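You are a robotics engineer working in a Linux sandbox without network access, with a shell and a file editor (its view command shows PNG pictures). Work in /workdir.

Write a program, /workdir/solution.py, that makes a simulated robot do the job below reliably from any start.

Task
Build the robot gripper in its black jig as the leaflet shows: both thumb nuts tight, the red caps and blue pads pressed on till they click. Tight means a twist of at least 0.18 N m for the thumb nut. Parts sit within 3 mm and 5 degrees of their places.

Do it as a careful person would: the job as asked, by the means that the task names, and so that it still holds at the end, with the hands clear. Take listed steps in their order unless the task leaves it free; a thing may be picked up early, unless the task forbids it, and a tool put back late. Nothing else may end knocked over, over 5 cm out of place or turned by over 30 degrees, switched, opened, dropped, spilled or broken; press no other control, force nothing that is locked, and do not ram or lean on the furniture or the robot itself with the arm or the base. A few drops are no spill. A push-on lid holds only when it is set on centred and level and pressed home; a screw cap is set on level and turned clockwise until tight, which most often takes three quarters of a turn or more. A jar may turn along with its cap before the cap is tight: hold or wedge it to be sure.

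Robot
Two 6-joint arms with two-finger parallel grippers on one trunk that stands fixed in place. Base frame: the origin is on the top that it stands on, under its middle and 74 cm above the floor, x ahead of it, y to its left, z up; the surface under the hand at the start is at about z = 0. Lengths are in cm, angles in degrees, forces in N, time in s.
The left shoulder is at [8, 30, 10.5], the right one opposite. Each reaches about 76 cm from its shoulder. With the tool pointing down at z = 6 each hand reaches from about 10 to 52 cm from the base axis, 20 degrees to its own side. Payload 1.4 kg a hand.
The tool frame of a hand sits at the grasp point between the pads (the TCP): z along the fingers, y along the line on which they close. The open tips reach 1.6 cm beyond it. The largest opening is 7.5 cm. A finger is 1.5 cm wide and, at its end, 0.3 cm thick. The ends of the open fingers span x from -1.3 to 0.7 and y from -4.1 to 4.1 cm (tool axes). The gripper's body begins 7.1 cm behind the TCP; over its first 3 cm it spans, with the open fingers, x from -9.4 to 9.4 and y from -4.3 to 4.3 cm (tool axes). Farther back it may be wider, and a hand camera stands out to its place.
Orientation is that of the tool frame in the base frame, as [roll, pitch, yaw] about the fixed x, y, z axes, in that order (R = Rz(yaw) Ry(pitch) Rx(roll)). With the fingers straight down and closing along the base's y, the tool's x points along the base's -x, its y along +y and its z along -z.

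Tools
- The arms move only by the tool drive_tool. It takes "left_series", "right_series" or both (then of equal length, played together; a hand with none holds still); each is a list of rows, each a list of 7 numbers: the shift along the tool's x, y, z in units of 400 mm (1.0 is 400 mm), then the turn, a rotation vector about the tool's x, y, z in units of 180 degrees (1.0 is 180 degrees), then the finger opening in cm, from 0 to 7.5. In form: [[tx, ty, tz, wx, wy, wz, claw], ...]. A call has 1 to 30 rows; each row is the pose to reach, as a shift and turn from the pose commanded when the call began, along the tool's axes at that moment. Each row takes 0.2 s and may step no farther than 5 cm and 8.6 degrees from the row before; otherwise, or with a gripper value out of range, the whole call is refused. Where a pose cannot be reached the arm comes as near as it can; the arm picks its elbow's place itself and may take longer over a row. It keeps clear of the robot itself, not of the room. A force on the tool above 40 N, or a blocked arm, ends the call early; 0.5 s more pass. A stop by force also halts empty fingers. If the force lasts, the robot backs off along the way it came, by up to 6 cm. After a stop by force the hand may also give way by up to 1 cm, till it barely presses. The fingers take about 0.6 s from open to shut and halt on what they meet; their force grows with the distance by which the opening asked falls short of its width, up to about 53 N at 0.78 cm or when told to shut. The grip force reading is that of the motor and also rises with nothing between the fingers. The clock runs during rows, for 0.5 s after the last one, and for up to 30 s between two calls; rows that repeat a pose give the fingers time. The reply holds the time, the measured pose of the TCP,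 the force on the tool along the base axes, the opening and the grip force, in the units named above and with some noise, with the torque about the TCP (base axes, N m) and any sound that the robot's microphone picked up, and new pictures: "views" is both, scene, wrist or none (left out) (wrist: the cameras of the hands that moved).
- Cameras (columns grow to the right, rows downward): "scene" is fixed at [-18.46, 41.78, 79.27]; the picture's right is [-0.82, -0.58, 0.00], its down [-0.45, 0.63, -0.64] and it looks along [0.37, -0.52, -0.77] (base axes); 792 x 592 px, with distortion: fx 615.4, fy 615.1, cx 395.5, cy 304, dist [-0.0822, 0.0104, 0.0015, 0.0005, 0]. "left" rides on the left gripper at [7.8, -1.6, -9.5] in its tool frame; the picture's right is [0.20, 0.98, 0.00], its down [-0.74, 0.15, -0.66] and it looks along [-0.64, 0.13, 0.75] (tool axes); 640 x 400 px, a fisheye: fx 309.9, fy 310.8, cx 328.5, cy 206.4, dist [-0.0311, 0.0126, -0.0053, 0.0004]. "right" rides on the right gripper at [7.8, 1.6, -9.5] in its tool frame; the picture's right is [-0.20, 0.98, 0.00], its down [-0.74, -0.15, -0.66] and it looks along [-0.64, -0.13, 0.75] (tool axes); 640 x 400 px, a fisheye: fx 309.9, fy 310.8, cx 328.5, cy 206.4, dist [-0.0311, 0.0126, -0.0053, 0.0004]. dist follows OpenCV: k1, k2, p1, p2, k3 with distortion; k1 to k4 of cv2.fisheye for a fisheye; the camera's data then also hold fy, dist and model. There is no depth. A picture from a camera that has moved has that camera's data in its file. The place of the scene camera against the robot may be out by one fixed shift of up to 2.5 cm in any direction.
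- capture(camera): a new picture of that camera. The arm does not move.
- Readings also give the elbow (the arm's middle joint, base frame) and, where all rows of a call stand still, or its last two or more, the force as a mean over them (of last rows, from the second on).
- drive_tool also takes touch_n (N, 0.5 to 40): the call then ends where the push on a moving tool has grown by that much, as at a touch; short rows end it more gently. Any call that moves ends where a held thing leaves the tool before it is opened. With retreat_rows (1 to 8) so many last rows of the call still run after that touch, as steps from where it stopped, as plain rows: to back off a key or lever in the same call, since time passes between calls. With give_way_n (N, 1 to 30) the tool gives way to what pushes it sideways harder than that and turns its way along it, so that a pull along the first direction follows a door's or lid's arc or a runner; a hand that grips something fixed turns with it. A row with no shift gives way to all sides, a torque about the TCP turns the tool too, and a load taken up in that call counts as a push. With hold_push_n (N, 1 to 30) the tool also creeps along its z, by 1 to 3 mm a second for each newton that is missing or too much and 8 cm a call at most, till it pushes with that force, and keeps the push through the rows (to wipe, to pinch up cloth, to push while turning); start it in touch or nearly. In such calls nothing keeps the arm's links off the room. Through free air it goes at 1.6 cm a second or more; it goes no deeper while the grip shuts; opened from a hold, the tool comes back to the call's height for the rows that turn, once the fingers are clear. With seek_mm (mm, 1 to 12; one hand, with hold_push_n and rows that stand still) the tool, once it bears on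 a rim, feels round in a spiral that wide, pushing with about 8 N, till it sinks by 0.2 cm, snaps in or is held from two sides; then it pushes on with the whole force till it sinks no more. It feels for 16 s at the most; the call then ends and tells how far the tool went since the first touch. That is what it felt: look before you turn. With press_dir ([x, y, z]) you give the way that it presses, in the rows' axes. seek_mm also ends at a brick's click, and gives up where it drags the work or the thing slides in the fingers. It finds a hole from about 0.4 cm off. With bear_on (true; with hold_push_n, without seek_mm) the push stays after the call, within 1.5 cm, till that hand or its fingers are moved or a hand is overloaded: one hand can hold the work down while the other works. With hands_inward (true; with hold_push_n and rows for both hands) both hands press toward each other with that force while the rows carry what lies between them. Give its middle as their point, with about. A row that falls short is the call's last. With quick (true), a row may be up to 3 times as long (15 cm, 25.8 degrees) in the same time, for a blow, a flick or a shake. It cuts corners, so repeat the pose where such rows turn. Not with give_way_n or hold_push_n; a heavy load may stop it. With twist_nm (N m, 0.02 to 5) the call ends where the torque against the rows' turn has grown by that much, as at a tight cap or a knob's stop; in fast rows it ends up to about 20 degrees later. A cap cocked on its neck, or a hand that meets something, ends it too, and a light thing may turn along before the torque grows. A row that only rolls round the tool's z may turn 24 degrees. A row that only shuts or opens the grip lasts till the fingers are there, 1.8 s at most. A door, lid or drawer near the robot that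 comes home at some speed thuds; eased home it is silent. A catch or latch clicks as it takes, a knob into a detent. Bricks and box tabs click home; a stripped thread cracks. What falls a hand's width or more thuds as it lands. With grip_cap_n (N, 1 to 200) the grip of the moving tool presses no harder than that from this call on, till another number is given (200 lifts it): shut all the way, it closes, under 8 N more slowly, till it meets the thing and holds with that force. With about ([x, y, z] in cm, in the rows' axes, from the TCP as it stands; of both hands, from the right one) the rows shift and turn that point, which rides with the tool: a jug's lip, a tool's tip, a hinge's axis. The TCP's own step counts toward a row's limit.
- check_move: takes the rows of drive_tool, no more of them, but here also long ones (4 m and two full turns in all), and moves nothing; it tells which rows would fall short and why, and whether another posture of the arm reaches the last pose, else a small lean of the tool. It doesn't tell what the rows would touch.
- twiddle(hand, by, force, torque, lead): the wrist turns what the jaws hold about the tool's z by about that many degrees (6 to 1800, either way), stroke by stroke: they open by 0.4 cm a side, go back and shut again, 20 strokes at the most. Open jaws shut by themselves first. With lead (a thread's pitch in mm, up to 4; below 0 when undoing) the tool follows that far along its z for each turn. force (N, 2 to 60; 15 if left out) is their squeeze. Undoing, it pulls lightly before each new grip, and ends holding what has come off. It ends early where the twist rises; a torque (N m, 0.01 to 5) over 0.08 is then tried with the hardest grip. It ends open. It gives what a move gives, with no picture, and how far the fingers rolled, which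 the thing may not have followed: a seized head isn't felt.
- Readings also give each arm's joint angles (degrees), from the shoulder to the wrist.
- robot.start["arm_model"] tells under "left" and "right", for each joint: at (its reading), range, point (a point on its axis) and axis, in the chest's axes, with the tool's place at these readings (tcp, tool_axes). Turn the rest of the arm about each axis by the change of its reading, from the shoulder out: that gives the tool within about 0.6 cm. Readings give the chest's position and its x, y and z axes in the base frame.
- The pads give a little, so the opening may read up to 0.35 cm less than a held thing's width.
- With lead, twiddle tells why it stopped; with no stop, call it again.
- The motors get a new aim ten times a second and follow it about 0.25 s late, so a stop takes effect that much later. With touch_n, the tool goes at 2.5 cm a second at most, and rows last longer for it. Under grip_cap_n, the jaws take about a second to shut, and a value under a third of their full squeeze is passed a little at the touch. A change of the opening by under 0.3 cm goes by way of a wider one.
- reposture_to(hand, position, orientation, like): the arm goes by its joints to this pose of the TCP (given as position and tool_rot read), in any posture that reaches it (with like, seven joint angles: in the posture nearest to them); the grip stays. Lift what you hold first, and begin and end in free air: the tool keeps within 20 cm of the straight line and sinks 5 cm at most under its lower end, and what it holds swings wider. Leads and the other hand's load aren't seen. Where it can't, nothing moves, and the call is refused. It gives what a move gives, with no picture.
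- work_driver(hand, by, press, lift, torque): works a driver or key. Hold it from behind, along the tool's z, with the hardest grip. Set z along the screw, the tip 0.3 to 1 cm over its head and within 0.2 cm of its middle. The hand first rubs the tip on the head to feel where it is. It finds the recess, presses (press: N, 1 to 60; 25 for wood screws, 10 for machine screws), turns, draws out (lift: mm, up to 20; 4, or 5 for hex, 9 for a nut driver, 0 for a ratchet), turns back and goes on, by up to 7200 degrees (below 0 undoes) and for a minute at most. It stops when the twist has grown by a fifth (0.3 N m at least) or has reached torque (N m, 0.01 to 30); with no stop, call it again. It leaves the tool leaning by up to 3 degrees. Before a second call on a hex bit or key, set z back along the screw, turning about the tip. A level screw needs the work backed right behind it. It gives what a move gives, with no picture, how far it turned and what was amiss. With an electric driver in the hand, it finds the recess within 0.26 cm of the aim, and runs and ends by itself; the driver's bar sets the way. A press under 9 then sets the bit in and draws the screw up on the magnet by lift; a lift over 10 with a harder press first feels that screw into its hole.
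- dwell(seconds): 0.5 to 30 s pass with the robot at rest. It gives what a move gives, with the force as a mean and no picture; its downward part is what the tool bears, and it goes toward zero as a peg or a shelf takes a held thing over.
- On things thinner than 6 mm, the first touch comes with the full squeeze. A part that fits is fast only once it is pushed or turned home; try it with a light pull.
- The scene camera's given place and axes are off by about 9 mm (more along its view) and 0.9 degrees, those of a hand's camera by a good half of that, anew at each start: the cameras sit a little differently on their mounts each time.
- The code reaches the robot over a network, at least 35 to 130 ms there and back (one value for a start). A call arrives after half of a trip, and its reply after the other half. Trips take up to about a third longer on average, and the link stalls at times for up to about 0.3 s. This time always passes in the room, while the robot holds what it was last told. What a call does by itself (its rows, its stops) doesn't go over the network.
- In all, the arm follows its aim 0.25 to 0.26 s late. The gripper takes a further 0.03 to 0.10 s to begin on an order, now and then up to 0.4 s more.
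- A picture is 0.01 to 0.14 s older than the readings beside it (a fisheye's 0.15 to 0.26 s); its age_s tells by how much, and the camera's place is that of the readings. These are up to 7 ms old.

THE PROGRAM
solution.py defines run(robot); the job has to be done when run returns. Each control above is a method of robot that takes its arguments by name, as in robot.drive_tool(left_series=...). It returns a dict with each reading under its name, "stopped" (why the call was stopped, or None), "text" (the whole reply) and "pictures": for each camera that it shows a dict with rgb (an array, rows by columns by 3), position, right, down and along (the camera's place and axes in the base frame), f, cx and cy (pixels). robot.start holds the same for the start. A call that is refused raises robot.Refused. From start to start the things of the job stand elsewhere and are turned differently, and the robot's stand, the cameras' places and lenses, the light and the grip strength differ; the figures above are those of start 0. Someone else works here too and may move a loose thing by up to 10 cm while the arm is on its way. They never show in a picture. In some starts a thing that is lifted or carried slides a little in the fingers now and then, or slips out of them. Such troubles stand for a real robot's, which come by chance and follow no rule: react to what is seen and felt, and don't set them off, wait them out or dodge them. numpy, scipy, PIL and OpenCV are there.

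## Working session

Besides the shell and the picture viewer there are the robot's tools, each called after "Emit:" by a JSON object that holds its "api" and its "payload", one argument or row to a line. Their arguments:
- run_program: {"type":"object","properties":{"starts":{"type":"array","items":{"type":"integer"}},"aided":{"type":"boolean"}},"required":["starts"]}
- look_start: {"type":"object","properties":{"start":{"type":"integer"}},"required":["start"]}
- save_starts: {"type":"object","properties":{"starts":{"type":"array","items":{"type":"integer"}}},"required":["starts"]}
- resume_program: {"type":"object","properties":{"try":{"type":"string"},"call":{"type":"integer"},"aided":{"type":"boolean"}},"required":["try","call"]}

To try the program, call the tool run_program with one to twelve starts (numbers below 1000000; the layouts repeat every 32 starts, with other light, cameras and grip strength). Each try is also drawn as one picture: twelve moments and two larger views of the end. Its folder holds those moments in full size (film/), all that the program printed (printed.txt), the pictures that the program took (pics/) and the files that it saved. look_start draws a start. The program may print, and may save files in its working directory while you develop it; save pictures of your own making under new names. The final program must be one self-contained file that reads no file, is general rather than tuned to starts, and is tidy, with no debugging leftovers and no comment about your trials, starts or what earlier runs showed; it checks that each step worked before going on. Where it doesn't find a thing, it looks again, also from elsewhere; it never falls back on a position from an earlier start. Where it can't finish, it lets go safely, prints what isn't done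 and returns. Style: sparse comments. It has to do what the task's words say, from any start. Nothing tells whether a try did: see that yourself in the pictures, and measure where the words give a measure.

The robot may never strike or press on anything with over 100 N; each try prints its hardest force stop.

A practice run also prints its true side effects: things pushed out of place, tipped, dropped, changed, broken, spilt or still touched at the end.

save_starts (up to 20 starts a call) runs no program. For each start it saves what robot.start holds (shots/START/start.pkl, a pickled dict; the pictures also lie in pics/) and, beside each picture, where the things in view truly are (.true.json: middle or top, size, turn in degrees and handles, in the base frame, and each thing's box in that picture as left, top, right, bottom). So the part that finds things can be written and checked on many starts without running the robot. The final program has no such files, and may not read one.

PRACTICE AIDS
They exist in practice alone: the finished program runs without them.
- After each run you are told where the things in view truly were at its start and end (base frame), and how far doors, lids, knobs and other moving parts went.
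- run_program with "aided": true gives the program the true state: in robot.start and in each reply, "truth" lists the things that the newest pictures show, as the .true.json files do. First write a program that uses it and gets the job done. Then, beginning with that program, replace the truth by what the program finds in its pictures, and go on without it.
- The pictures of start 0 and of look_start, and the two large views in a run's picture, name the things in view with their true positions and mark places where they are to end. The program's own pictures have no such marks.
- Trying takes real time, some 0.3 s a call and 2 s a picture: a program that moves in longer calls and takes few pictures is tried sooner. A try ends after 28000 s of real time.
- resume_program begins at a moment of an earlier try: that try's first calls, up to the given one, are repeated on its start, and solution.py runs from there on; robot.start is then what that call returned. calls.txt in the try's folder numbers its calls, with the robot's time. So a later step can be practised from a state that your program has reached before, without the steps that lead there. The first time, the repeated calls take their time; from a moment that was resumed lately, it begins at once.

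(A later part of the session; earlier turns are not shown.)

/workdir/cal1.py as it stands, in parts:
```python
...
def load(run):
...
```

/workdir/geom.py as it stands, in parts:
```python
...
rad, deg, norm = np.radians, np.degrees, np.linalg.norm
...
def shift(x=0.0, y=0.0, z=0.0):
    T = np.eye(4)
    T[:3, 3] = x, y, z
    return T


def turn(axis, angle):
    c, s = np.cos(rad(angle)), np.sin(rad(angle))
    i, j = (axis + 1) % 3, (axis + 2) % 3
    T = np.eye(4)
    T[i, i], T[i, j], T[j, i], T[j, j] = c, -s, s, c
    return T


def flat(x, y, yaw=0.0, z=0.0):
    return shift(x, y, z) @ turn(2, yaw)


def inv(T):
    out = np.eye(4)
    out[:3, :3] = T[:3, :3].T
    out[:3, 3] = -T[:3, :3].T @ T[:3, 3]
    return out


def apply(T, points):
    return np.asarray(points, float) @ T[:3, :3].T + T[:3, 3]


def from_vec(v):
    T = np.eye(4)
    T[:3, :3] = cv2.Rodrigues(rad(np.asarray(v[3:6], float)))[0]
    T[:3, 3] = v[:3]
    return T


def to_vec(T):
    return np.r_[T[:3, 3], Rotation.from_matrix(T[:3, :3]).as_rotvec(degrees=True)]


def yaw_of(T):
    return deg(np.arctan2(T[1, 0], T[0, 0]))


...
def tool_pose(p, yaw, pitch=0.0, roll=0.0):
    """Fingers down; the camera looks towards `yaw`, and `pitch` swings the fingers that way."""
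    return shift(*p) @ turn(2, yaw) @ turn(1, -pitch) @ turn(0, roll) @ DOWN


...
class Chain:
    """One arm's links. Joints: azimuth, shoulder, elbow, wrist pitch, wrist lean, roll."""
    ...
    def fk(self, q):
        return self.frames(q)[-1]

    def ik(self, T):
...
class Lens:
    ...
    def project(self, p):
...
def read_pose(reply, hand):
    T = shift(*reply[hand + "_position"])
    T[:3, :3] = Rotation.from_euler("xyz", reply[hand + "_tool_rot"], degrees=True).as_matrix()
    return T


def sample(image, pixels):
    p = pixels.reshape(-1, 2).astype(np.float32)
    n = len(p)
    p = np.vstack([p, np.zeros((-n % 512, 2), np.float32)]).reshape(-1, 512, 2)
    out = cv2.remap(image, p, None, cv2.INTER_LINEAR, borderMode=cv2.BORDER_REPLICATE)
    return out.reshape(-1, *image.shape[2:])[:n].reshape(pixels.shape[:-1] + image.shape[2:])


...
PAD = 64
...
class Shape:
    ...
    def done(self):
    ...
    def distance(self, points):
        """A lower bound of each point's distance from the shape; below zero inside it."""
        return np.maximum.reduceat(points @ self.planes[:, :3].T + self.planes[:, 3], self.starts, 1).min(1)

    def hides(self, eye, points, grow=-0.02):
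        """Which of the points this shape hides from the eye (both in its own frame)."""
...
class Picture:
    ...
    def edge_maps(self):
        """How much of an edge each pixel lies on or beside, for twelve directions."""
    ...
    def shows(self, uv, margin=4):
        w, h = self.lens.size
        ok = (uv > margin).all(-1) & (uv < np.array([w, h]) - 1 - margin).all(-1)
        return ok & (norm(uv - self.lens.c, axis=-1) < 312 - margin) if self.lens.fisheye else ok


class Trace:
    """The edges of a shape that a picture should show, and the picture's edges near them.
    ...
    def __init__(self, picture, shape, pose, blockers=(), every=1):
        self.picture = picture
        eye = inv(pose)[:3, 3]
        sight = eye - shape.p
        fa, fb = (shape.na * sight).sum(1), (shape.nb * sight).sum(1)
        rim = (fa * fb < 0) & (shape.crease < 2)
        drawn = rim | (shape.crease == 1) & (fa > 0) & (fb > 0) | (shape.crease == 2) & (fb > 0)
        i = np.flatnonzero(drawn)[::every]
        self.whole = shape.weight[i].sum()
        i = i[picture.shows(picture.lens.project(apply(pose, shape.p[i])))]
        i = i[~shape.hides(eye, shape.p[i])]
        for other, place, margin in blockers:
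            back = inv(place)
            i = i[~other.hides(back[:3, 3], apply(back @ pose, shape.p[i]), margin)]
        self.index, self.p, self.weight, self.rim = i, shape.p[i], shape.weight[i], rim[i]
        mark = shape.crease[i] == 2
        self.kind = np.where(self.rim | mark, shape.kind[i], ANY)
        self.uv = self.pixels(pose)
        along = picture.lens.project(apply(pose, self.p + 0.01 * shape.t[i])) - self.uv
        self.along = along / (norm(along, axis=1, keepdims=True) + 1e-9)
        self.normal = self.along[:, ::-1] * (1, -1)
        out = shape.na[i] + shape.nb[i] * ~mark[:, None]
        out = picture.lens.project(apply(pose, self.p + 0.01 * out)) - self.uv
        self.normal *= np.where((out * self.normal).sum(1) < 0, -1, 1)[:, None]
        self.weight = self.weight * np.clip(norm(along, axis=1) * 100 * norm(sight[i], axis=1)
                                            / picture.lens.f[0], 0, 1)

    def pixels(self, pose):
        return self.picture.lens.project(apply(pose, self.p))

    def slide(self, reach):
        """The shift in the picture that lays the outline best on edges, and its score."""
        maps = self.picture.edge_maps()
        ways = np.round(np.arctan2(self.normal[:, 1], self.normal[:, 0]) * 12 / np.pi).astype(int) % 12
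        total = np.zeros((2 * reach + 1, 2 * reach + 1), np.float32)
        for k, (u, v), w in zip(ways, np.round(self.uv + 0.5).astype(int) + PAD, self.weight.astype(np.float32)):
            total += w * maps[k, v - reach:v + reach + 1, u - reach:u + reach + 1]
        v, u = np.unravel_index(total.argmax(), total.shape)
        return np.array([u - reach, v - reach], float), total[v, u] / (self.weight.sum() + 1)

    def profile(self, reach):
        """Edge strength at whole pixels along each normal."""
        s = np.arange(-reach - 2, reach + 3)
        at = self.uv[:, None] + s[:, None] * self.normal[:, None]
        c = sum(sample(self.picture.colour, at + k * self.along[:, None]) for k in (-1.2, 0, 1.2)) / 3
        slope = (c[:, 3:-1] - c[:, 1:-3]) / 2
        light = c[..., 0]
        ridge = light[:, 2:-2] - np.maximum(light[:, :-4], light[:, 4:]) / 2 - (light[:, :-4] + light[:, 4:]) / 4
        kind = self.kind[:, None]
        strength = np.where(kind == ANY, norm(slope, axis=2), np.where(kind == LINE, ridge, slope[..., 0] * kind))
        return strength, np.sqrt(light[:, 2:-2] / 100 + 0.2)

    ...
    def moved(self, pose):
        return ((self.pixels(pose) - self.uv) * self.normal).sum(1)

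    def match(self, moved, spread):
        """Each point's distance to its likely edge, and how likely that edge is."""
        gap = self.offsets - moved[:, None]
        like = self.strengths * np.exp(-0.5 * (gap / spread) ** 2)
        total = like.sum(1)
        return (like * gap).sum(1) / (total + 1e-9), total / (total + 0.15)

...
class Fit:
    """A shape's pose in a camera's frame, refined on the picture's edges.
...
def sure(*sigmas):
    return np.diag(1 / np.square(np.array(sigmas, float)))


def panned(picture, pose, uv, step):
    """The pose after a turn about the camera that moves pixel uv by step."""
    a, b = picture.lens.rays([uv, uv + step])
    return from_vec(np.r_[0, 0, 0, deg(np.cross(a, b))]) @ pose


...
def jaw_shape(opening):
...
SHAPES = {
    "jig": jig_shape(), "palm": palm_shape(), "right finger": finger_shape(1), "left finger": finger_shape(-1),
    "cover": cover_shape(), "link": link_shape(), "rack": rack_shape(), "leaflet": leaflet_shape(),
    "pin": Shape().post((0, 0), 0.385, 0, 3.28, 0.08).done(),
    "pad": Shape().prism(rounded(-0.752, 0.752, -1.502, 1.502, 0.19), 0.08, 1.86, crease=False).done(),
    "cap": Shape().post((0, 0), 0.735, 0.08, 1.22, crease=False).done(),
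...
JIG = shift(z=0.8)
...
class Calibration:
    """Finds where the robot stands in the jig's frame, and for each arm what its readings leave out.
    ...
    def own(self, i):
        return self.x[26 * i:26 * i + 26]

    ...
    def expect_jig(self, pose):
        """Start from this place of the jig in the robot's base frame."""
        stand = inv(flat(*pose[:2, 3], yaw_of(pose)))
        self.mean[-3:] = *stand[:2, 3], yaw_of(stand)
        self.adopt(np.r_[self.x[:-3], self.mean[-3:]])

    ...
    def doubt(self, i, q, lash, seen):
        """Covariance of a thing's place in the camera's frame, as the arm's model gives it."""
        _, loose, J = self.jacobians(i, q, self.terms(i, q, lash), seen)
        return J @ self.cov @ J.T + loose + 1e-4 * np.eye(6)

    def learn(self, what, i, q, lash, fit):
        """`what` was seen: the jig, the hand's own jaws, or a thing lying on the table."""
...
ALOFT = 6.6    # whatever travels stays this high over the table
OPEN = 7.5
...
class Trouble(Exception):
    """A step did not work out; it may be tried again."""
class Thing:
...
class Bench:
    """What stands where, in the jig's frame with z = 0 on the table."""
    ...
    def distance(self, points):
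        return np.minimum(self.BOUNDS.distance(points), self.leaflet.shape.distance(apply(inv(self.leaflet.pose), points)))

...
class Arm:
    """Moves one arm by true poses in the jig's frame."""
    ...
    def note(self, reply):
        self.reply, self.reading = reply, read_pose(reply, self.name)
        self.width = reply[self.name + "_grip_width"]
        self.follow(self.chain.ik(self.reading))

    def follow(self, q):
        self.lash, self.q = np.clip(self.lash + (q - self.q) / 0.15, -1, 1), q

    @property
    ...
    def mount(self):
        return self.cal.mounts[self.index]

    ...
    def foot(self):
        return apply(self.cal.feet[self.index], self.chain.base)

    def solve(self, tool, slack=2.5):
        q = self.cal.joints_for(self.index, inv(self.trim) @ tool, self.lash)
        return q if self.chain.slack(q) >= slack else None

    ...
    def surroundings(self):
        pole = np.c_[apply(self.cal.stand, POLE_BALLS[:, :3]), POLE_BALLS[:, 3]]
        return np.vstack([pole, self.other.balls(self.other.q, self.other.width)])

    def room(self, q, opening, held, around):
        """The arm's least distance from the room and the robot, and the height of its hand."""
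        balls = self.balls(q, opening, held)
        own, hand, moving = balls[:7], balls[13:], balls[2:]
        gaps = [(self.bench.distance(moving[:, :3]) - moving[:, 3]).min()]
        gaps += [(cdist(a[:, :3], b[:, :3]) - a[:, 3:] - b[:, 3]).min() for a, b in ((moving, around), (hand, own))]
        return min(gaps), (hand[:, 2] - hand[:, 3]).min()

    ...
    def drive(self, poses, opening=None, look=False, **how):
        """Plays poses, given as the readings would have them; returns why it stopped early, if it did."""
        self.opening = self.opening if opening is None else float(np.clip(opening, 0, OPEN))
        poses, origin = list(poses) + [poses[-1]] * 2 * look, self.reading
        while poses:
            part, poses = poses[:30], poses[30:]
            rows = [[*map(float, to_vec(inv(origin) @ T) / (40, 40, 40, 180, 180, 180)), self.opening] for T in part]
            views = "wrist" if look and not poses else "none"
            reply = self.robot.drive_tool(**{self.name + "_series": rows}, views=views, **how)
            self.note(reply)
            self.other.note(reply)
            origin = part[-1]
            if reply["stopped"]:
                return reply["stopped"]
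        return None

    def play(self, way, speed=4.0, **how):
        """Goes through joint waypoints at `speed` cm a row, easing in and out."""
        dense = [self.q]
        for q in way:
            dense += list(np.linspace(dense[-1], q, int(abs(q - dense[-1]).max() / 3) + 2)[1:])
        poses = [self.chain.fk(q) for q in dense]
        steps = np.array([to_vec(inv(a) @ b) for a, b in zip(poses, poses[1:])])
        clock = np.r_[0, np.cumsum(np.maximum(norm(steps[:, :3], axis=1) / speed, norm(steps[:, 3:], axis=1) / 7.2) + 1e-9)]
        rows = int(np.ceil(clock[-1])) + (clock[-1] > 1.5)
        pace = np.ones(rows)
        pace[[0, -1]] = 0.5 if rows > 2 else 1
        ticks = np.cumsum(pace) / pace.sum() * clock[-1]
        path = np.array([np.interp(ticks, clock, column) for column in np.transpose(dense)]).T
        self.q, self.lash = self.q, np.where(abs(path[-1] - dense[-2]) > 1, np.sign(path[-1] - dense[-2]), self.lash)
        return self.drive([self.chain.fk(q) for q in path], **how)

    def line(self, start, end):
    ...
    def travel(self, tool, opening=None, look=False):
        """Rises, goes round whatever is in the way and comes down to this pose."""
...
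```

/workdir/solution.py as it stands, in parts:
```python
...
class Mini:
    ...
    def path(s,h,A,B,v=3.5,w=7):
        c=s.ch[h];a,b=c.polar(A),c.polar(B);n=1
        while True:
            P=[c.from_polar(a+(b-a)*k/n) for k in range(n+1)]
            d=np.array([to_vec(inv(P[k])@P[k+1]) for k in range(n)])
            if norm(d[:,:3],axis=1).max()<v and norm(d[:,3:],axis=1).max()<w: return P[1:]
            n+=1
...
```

```bash
cd /workdir && python - <<'EOF'
s=open('src/f_arms.py').read()
s=s.replace('''        self.follow(self.chain.ik(self.reading))

    def follow(self, q):
        self.lash, self.q = np.clip(self.lash + (q - self.q) / 0.15, -1, 1), q
''','''        q = self.chain.ik(self.reading)
        self.lash, self.q = np.clip(self.lash + (q - self.q) / 0.15, -1, 1), q
''')
s=s.replace('''            if reply["stopped"]:
                return reply["stopped"]
''','''            if reply["stopped"] or "out of reach" in reply["text"]:
                return reply["stopped"] or "out of reach"
''')
s=s.replace('''        self.q, self.lash = self.q, np.where(abs(path[-1] - dense[-2]) > 1, np.sign(path[-1] - dense[-2]), self.lash)
        return self.drive([self.chain.fk(q) for q in path], **how)
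''','''        stop = self.drive([self.chain.fk(q) for q in path], **how)
        for q in [] if stop else dense:
            self.lash = np.where(abs(path[-1] - q) > 0.8, np.sign(path[-1] - q), self.lash)
        return stop
''')
open('src/f_arms.py','w').write(s)
EOF
cat > src/g_find.py <<'EOF'


# ---------------------------------------------------------------- looking

def lock_on(picture, shape, poses, reach, blockers=(), every=2):
    """The best of these poses once each has been slid over the picture, and its score."""
    best = 0.0, poses[0]
    for pose in poses:
        trace = Trace(picture, shape, pose, blockers, every)
        if len(trace.p) > 4:
            step, score = trace.slide(reach)
            if score > best[0]:
                best = score, panned(picture, pose, trace.uv.mean(0), step)
    return best


def spot_jig(picture, slop):
    """The jig's pose in the robot's base frame, from a camera whose axes are off by up to `slop` degrees."""
    cell, shape = 0.6, SHAPES["jig"]
    xy = np.stack(np.meshgrid(np.arange(-35, 85, cell), np.arange(-70, 70, cell)), -1)
    points = apply(inv(picture.given), np.dstack([xy, np.full(xy.shape[:2], JIG[2, 3])]))
    uv = picture.lens.project(points)
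    shown = picture.shows(uv) & (points[..., 2] > 1)
    light = sample(cv2.GaussianBlur(picture.colour[..., 0], (0, 0), 1), uv)
    dark = (np.clip((0.5 - light / np.percentile(light[shown], 70)) / 0.15, -1, 1) * shown).astype(np.float32)
    patch, scores = np.stack(np.meshgrid(*[np.arange(-28, 29) * cell] * 2), -1), []
    for yaw in range(0, 180, 6):
        outside = (abs(patch @ turn(2, yaw)[:2, :2]) - (9.5, 10.7)).max(-1)
        plate, ring = outside < 0, (outside > 0.3) & (outside < 2.5)
        scores.append(cv2.filter2D(dark, -1, plate / plate.sum() - ring / ring.sum(), borderType=cv2.BORDER_CONSTANT))
    scores = np.array(scores)
    peaks = np.argwhere((scores == ndimage.maximum_filter(scores, (5, 9, 9), mode="wrap")) & (scores > 0.5))
    best = 0.0, None
    for k, row, column in sorted(peaks, key=lambda i: -scores[tuple(i)])[:6]:
        for flip in (0, 180):
            pose = inv(picture.given) @ flat(*xy[row, column], 6 * k + flip) @ JIG
            tries = [pose @ flat(0, 0, a, z) for a in np.arange(-3 - slop, 4 + slop, 3) for z in np.arange(-slop, slop + 1, 3) / 2]
            pose = lock_on(picture, shape, tries, 12 + 4 * slop, every=3)[1]
            fit = Fit(picture, shape, pose, sure(2, 2, 1.5, 1 + slop, 1 + slop, 5), reaches=(5 + slop, 5, 3, 2))
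            score = fit.support * fit.seen / fit.trace.whole
            if score > best[0]:
                best = score, picture.given @ fit.pose
    return best


class View:
    """A hand camera's picture, with the arm's state when it was taken."""

    def __init__(self, arm):
        self.arm, self.cal = arm, arm.cal
        self.picture = Picture(arm.reply["pictures"][arm.name])
        self.state, self.jaws = (arm.index, arm.q, arm.lash), jaw_shape(round(arm.width, 1))

    @property
    def camera(self):
        return self.cal.tool(*self.state) @ self.arm.mount

    def blockers(self, things=(), margin=0.12):
        back, held = inv(self.camera), self.arm.held
        found = [(self.jaws, inv(self.arm.mount), 0.15)] + [(t.shape, back @ t.pose, margin) for t in things]
        return found + ([(held.shape, inv(self.arm.mount) @ held.pose, 0.2)] if held else [])

    def prior(self, seen, *sigmas):
        return np.linalg.inv(self.cal.doubt(*self.state, seen) + np.diag(np.square(sigmas)))

    def learn_jaws(self):
        pose = inv(self.arm.mount)
        tries = [pose @ flat(0, 0, a) @ shift(-0.64 * d, 0, 0.75 * d) for a in (-2, 0, 2) for d in (-1, -0.5, 0, 0.5, 1)]
        start = lock_on(self.picture, self.jaws, tries, 45)[1]
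        fit = Fit(self.picture, self.jaws, start, sure(0.6, 0.6, 0.6, 2, 2, 2), reaches=(12, 6, 3, 2), mean=pose)
        if fit.support > 0.6:
            self.cal.learn("jaws", *self.state, fit)
        return fit.support > 0.6

    def learn_jig(self, things=()):
        shape, pose = SHAPES["jig"], inv(self.camera) @ JIG
        blockers, start = self.blockers(things, 0.3), pose
        spread = np.sqrt(np.diag(self.cal.doubt(*self.state, pose)))
        if spread[:2].max() > 0.2:
            yaws, lifts = np.arange(-int(spread[5]), int(spread[5]) + 1) * 2.5, np.arange(-int(spread[2] * 2), int(spread[2] * 2) + 1)
            start = lock_on(self.picture, shape, [pose @ flat(0, 0, a, z) for a in yaws for z in lifts], 60, blockers, 3)[1]
        reaches = (12, 8, 5, 3) if spread[:2].max() > 0.2 else (6, 3)
        fit = Fit(self.picture, shape, start, self.prior(pose, *[0.1] * 6) / 4, blockers, reaches, pose)
        if fit.support < 0.68 or fit.seen < 90:
            return None
        self.cal.learn("jig", *self.state, fit)
        return fit

    def find_leaflet(self):
        """The leaflet's best-fitting place behind the jig, and how well it fits."""
        shape, back, best = SHAPES["leaflet"], inv(self.camera), Thing("leaflet", np.eye(4))
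        steps = np.stack(np.meshgrid(np.arange(-8, 8, 0.35), np.arange(-3.5, 3.5, 0.35), [0.0]), -1).reshape(-1, 1, 3)
        for yaw in np.arange(-6, 7, 1.5):
            pose = flat(-1, 20, yaw)
            trace = Trace(self.picture, shape, back @ pose, self.blockers(), 3)
            if trace.weight.sum() < 0.3 * trace.whole:
                break
            scores = trace.scores(self.picture.lens.project(apply(back, apply(pose, trace.p) + steps)))
            if scores.max() > best.quality:
                best = Thing("leaflet", shift(*steps[scores.argmax(), 0]) @ pose, scores.max())
        return best
EOF
python - <<'EOF'
s=open('/workdir/src/c_edges.py').read()
s=s.replace('''        maps = self.picture.edge_maps()
        ways = np.round(np.arctan2(self.normal[:, 1], self.normal[:, 0]) * 12 / np.pi).astype(int) % 12
        total''','''        maps = self.picture.edge_maps()
        total''').replace("zip(ways, np.round","zip(self.ways, np.round")
s=s.replace('''        self.weight = self.weight * np.clip(''','''        self.ways = np.round(np.arctan2(self.normal[:, 1], self.normal[:, 0]) * 12 / np.pi).astype(int) % 12
        self.weight = self.weight * np.clip(''')
s=s.replace('''    def profile(self''','''    def scores(self, uv):
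        """How well the outline lies on edges for each set of pixels."""
        u, v = np.moveaxis(np.clip(np.round(uv + 0.5), -PAD, self.picture.lens.size).astype(int) + PAD, -1, 0)
        return self.picture.edge_maps()[self.ways, v, u] @ self.weight / (self.weight.sum() + 1)

    def profile(self''')
open('/workdir/src/c_edges.py','w').write(s)
EOF
cat > src/h_scout.py <<'EOF'


# ---------------------------------------------------------------- getting to know the bench

class Scout:
    """Finds the jig, calibrates the arms on it and keeps track of the loose parts."""

    def __init__(self, robot):
        self.robot, self.cal, self.bench = robot, Calibration(), Bench()
        self.arms = [Arm(robot, i, self.cal, self.bench) for i in (0, 1)]
        self.arms[0].other, self.arms[1].other = self.arms[::-1]
        self.rng = np.random.default_rng(1)

    def find_jig(self):
        pictures = dict(self.robot.start["pictures"])
        for attempt in range(4):
            best = 0.0, None
            for name in sorted(pictures, reverse=True):
                if best[0] < 0.5:
                    best = max(best, spot_jig(Picture(pictures[name]), 0 if name == "scene" else 6), key=lambda b: b[0])
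            if best[0] > 0.42:
                self.cal.expect_jig(best[1])
                return
            for arm in self.arms:
                azimuth = arm.q[0] - np.sign(arm.chain.base[1]) * 25 * (attempt > 0)
                arm.play([np.array([azimuth, -20, 100, 80, 0, np.sign(arm.chain.base[1]) * -40])], look=True)
                pictures[arm.name] = arm.reply["pictures"][arm.name]
            pictures["scene"] = self.robot.capture(camera="scene")["pictures"]["scene"]
        raise Trouble("the jig is nowhere to be seen")

    def viewpoints(self, arm, targets, distances, count, floor=ALOFT, pitches=(-35, 25)):
        """Clear tool poses whose camera looks at one of the targets."""
        found, around = [], arm.surroundings()
        sight = arm.mount[:3, :3] @ (0, -0.24, 0.97)
        for _ in range(40 * count):
            tool = tool_pose((0, 0, 0), self.rng.uniform(-180, 180), self.rng.uniform(*pitches), self.rng.uniform(-14, 14))
            target = targets[self.rng.integers(len(targets))]
            tool[:3, 3] = target - tool[:3, :3] @ (arm.mount[:3, 3] + sight * self.rng.uniform(*distances))
            q = arm.solve(tool, 6) if tool[2, 3] > floor else None
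            if q is not None and (arm.room(q, OPEN, None, around) >= np.array([4, floor])).all():
                found.append((tool, q))
                if len(found) == count:
                    break
        return found

    def park(self, arm):
        """Folds an arm away, as far from the jig and the other arm as the room allows."""
        around, best = arm.surroundings(), None
        for azimuth in np.arange(arm.chain.low[0] + 8, arm.chain.high[0] - 7, 12):
            q = np.array([azimuth, -35, 135, 72, 0, 0]) - self.cal.own(arm.index)[:6]
            tool = self.cal.tool(arm.index, q, 0 * q)
            score = min(norm(tool[:2, 3]), 50) + min(norm(tool[:2, 3] - arm.other.foot[:2]), 65) - 0.05 * abs(azimuth)
            if arm.room(q, OPEN, None, around)[0] > 4 and (best is None or score > best[0]):
                best = score, tool
        if best and norm(best[1][:3, 3] - arm.tool[:3, 3]) > 6:
            arm.travel(best[1])

    def calibrate(self, arm):
        arm.drive([arm.reading] * 2, OPEN, look=True)
        knows_jaws, learnt, visited = View(arm).learn_jaws(), 0, [arm.q]
        targets = np.c_[self.rng.uniform(-4, 4, (30, 2)), np.zeros(30)]
        for attempt in range(14):
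            floor = (10.5, 9, 8, ALOFT + 0.5)[min(learnt, 3)]
            options = (self.viewpoints(arm, targets, (19, 32), 16, floor)
                       or self.viewpoints(arm, targets, (25, 48), 16, floor, (-10, 40)))
            if not options or learnt == 9:
                break
            novelty = [norm((np.array(visited) - q) * (1, 1, 1, 1, 2, 0.5), axis=1).min() - 0.1 * abs(q - arm.q).max()
                       for _, q in options]
            view = self.look(arm, options[int(np.argmax(novelty))][0])
            if view:
                visited.append(arm.q)
                knows_jaws = view.learn_jaws() if not knows_jaws or learnt in (2, 6) else True
                learnt += view.learn_jig() is not None
                if learnt > 2:
                    self.take_in(view)
        return learnt

    def look(self, arm, tool):
        try:
            arm.travel(tool, OPEN, look=True)
        except Trouble:
            return None
        return View(arm)

    def take_in(self, view):
        if self.bench.leaflet.quality < 0.5:
            leaflet = view.find_leaflet()
            if leaflet.quality > max(0.38, self.bench.leaflet.quality):
                self.bench.leaflet = leaflet

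    def in_sight(self, arm, tool, q, cells):
        """Which points of the table a picture from this pose would show well."""
        camera = tool @ arm.mount
        points = apply(inv(camera), cells)
        ranges = norm(points, axis=1)
        shown = self.lens_picture.shows(self.lens_picture.lens.project(points), 25) & (ranges < 42)
        shown &= camera[2, 3] > 0.52 * ranges
        shown &= ~jaw_shape(OPEN).hides(arm.mount[:3, 3], apply(inv(tool), cells), 0.6)
        balls = np.vstack([arm.surroundings(), arm.balls(q, OPEN)[:7]])
        rays, centres = (cells - camera[:3, 3]) / ranges[:, None], balls[:, :3] - camera[:3, 3]
        along = np.clip(rays @ centres.T, 0, ranges[:, None])
        return shown & ~((centres ** 2).sum(1) - 2 * along * (rays @ centres.T) + along ** 2 < balls[:, 3] ** 2).any(1)

    def survey(self, arm, cells, weights, done, most=8):
        """Looks at the table's cells, the weightiest first, until `done`."""
        for _ in range(most):
            within = weights * (norm(cells - arm.foot, axis=1) < 78)
            if done() or within.sum() < 1:
                return
            targets = cells[self.rng.choice(len(cells), 40, p=within / within.sum())]
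            options = self.viewpoints(arm, targets, (24, 38), 20, pitches=(-35, 35))
            sights = [self.in_sight(arm, tool, q, cells) for tool, q in options]
            gains = [weights @ s / (1 + abs(q - arm.q).max() / 400) for s, (_, q) in zip(sights, options)]
            if not options or max(gains) < 0.025 * weights.max() * len(cells) ** 0.75:
                return
            k = int(np.argmax(gains))
            weights[sights[k]] *= 0.08
            view = self.look(arm, options[k][0])
            if view:
                self.take_in(view)

    def table_cells(self):
        (x0, y0), (x1, y1) = self.bench.FREE
        cells = np.stack(np.meshgrid(np.arange(x0, x1 + 1, 4), np.arange(y0, y1 + 1, 4), [0.0]), -1).reshape(-1, 3)
        return cells[self.bench.distance(cells + (0, 0, 1)) > 0.5]

    def get_ready(self):
        self.find_jig()
        self.lens_picture = Picture(self.robot.start["pictures"]["left"])
        cells = self.table_cells()
        weights = np.ones(len(cells))
        far, near = sorted(self.arms, key=lambda arm: -norm(arm.foot[:2]))
        self.park(far)
        for arm in (near, far):
            print(arm.name, self.calibrate(arm))
            self.survey(arm, cells, weights, lambda: False)
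            self.park(arm)
EOF
mkdir -p devsrc; cat > devsrc/log.py <<'EOF'


# ================================================================ dev harness
import pickle, time, traceback, os
LOG = dict(calls=[], fits=[], views=[], notes=[])
class Tap:
    def __init__(s, robot):
        s.robot, s.start, s.Refused, s.n = robot, robot.start, robot.Refused, 0
    def __getattr__(s, name):
        def call(**kw):
            t = time.time(); r = getattr(s.robot, name)(**kw); s.n += 1
            for cam, p in (r.get("pictures") or {}).items(): p["tag"] = (s.n, cam)
            LOG["calls"].append((s.n, name, kw, {k: v for k, v in r.items() if k != "pictures"}, time.time() - t))
            return r
        return call
_pi, _fi, _vi = Picture.__init__, Fit.__init__, View.__init__
def pinit(s, p): _pi(s, p); s.tag = p.get("tag", (0, None))
def finit(s, picture, shape, pose, *a, **k):
    _fi(s, picture, shape, pose, *a, **k)
    t = s.trace; kind = next((n for n, x in SHAPES.items() if x is shape), "jaws")
    w = t.match(t.moved(s.pose), 0.8)[1] if hasattr(t, "offsets") else np.zeros(len(t.p))
    LOG["fits"].append((picture.tag, kind, s.pose, s.support, s.seen, t.pixels(s.pose).astype(np.float32), w.astype(np.float16)))
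def vinit(s, arm):
    _vi(s, arm); LOG["views"].append((s.picture.tag, s.state, arm.width, s.cal.x.copy(), arm.held and (arm.held.kind, arm.held.pose)))
Picture.__init__, Fit.__init__, View.__init__ = pinit, finit, vinit
np.set_printoptions(precision=2, suppress=True, linewidth=200)
def harness(robot, body):
    tap = Tap(robot); t0 = time.time()
    try: body(tap)
    except Exception: print(traceback.format_exc()[-900:])
    print("calls", tap.n, "cpu %.0f real %.0f" % (time.process_time(), time.time() - t0), "sim", LOG["calls"] and LOG["calls"][-1][3].get("time"))
    pickle.dump(LOG, open("log.pkl", "wb"))
EOF
cat > exp/e3.py <<'EOF'
def body(robot):
    s=Scout(robot);s.get_ready();LOG['x']=s.cal.x;LOG['cov']=s.cal.cov;LOG['leaflet']=s.bench.leaflet.pose
    print(s.cal.x[-3:],s.cal.own(0)[:6],s.cal.own(1)[:6],'leaf',s.bench.leaflet.pose[:2,3],'%.2f'%s.bench.leaflet.quality)
def run(robot): harness(robot,body)
EOF
cat > mk.sh <<'EOF'
#!/bin/bash
# mk.sh exp/eN.py : dev build
cat src/[a-y]_*.py > geom.py; cat geom.py devsrc/log.py $1 > solution.py; python -c "import solution"
EOF
chmod +x mk.sh; ./mk.sh exp/e3.py; python - <<'EOF'
from geom import *
import pickle,time
np.set_printoptions(precision=2,suppress=True,linewidth=200)
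c=Chain(1);print(c.fk([0,-35,135,72,0,0])[:3,3],c.fk([0,-20,100,80,0,0])[:3,3],c.fk([0,-45,145,80,0,0])[:3,3])
R=pickle.load(open('jigs.pkl','rb'))
for s in (16,0,5,10,11,21):
    st=pickle.load(open(f'shots/{s}/start.pkl','rb'))
    for n in ('scene','right','left'):
        t=time.time();b=spot_jig(Picture(st['pictures'][n]),0 if n=='scene' else 6);print(s,n,'%.2f'%b[0],b[1] is not None and (b[1][:3,3],round(yaw_of(b[1]))),'%.1f'%(time.time()-t))
EOF
```

```text
[17.01 30.    9.37] [26.14 30.   21.39] [10.1  30.    6.79]
16 scene 0.17 (array([-17.88,  40.54,   1.71]), 0) 0.7
16 right 0.18 (array([66.1 , -8.23,  6.25]), -5) 1.7
16 left 0.17 (array([80.68, 15.45,  5.79]), 15) 1.7
0 scene 0.73 (array([ 28.24, -10.58,   1.66]), -90) 0.7
0 right 0.18 (array([ 58.66, -13.7 ,  -0.36]), -86) 1.7
0 left 0.12 (array([66.89, 55.07,  8.51]), 43) 1.6
5 scene 0.72 (array([ 32.97, -24.34,   0.96]), -89) 0.6
5 right 0.18 (array([ 55.07, -44.94,   8.24]), 27) 1.6
5 left 0.18 (array([80.5 , 14.5 ,  3.22]), 92) 1.9
10 scene 0.70 (array([24.58, 34.58,  0.06]), 45) 0.7
10 right 0.20 (array([ 76.03, -54.37,   4.26]), -179) 1.6
10 left 0.20 (array([76.21, 61.82, -1.78]), -177) 1.7
11 scene 0.53 (array([ 33.98, -11.02,   2.59]), -91) 0.6
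11 right 0.16 (array([ 72.46, -59.57,   8.05]), -50) 1.7
11 left 0.23 (array([69.65, 51.84,  5.82]), 2) 2.1
21 scene 0.55 (array([36.74, -5.99,  2.47]), -90) 0.8
21 right 0.21 (array([ 66.76, -53.04,   9.63]), -4) 2.2
21 left 0.15 (array([76.06, 19.8 ,  6.06]), 119) 1.8
```

```bash
cd /workdir && cat > fake.py <<'EOF'
from geom import *
import pickle,time,json
np.set_printoptions(precision=2,suppress=True,linewidth=200)
class Fake:
    """kinematics only"""
    class Refused(Exception): pass
    def __init__(s,n):
        s.start=pickle.load(open(f'/workdir/shots/{n}/start.pkl','rb'));s.state=dict(s.start);s.rows=0
    def drive_tool(s,views=None,**kw):
        for h in ('left','right'):
            if h+'_series' in kw:
                R=np.array(kw[h+'_series']);s.rows+=len(R);P=[np.eye(4)]+[from_vec(r[:6]*(40,40,40,180,180,180)) for r in R]
                d=np.array([to_vec(inv(a)@b) for a,b in zip(P,P[1:])]);assert norm(d[:,:3],axis=1).max()<5 and norm(d[:,3:],axis=1).max()<8.6,d
                T=read_pose(s.state,h)@P[-1];s.state={**s.state,h+'_position':list(T[:3,3]),h+'_tool_rot':list(Rotation.from_matrix(T[:3,:3]).as_euler('xyz',degrees=True)),h+'_grip_width':R[-1,6]}
        return s.state
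EOF
python - <<'EOF'
from fake import *
s=Scout(Fake(0));s.find_jig();a=s.arms[0];ar=a.surroundings()
for q in ([0,-35,135,72,0,0],[0,-20,115,78,0,0],[0,-25,115,75,0,0],[0,-30,118,72,0,0],[0,-10,112,78,0,0],[0,-20,100,80,0,0],[0,-45,120,80,0,0]):
    print(q,a.chain.fk(q)[:3,3],np.array(a.room(np.array(q,float),7.5,None,ar)))
t=time.time()
for k in range(1000): a.room(a.q,7.5,None,ar)
print(time.time()-t);T=a.tool;t=time.time()
for k in range(1000): a.solve(T)
print(time.time()-t)
EOF
```

```text
[0, -35, 135, 72, 0, 0] [17.01 30.    9.37] [-2.83  7.93]
[0, -20, 115, 78, 0, 0] [22.46 30.   14.76] [ 2.36 13.32]
[0, -25, 115, 75, 0, 0] [23.31 30.   16.08] [ 2.98 14.65]
[0, -30, 118, 72, 0, 0] [23.16 30.   16.13] [ 2.9  14.73]
[0, -10, 112, 78, 0, 0] [24.23 30.   13.24] [ 3.16 11.79]
[0, -20, 100, 80, 0, 0] [26.14 30.   21.39] [ 5.7  19.98]
[0, -45, 120, 80, 0, 0] [17.61 30.   17.67] [ 0.66 16.29]
0.16240811347961426
0.16000699996948242
```

```bash
cd /workdir; ls; ls src exp devsrc; wc -l src/*; cat mk.sh
```

```text
ba.py
cal1.py
dev.py
devsrc
exp
fake.py
geom.py
geom_old.py
jigba.py
jigba2.py
jigba3.py
jigfit.pkl
jigobs.pkl
jigposes.pkl
jigs.pkl
kinfit.py
kinfit2.py
look.py
m_grip.py
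m_jig.py
m_parts.py
mk.sh
mm.py
mont.py
pics
prep.py
runs
shots
solution.py
src
start0
t1.py
t_jig.py
t_sph.py
v
views.pkl
devsrc:
log.py

exp:
e1.py
e2.py
e3.py
mini.py

src:
a_geom.py
b_cam.py
c_edges.py
d_models.py
e_calib.py
f_arms.py
g_find.py
h_scout.py
  121 src/a_geom.py
   59 src/b_cam.py
  250 src/c_edges.py
  101 src/d_models.py
  119 src/e_calib.py
  213 src/f_arms.py
  101 src/g_find.py
  138 src/h_scout.py
 1102 total
#!/bin/bash
# mk.sh exp/eN.py : dev build
cat src/[a-y]_*.py > geom.py; cat geom.py devsrc/log.py $1 > solution.py; python -c "import solution"
```

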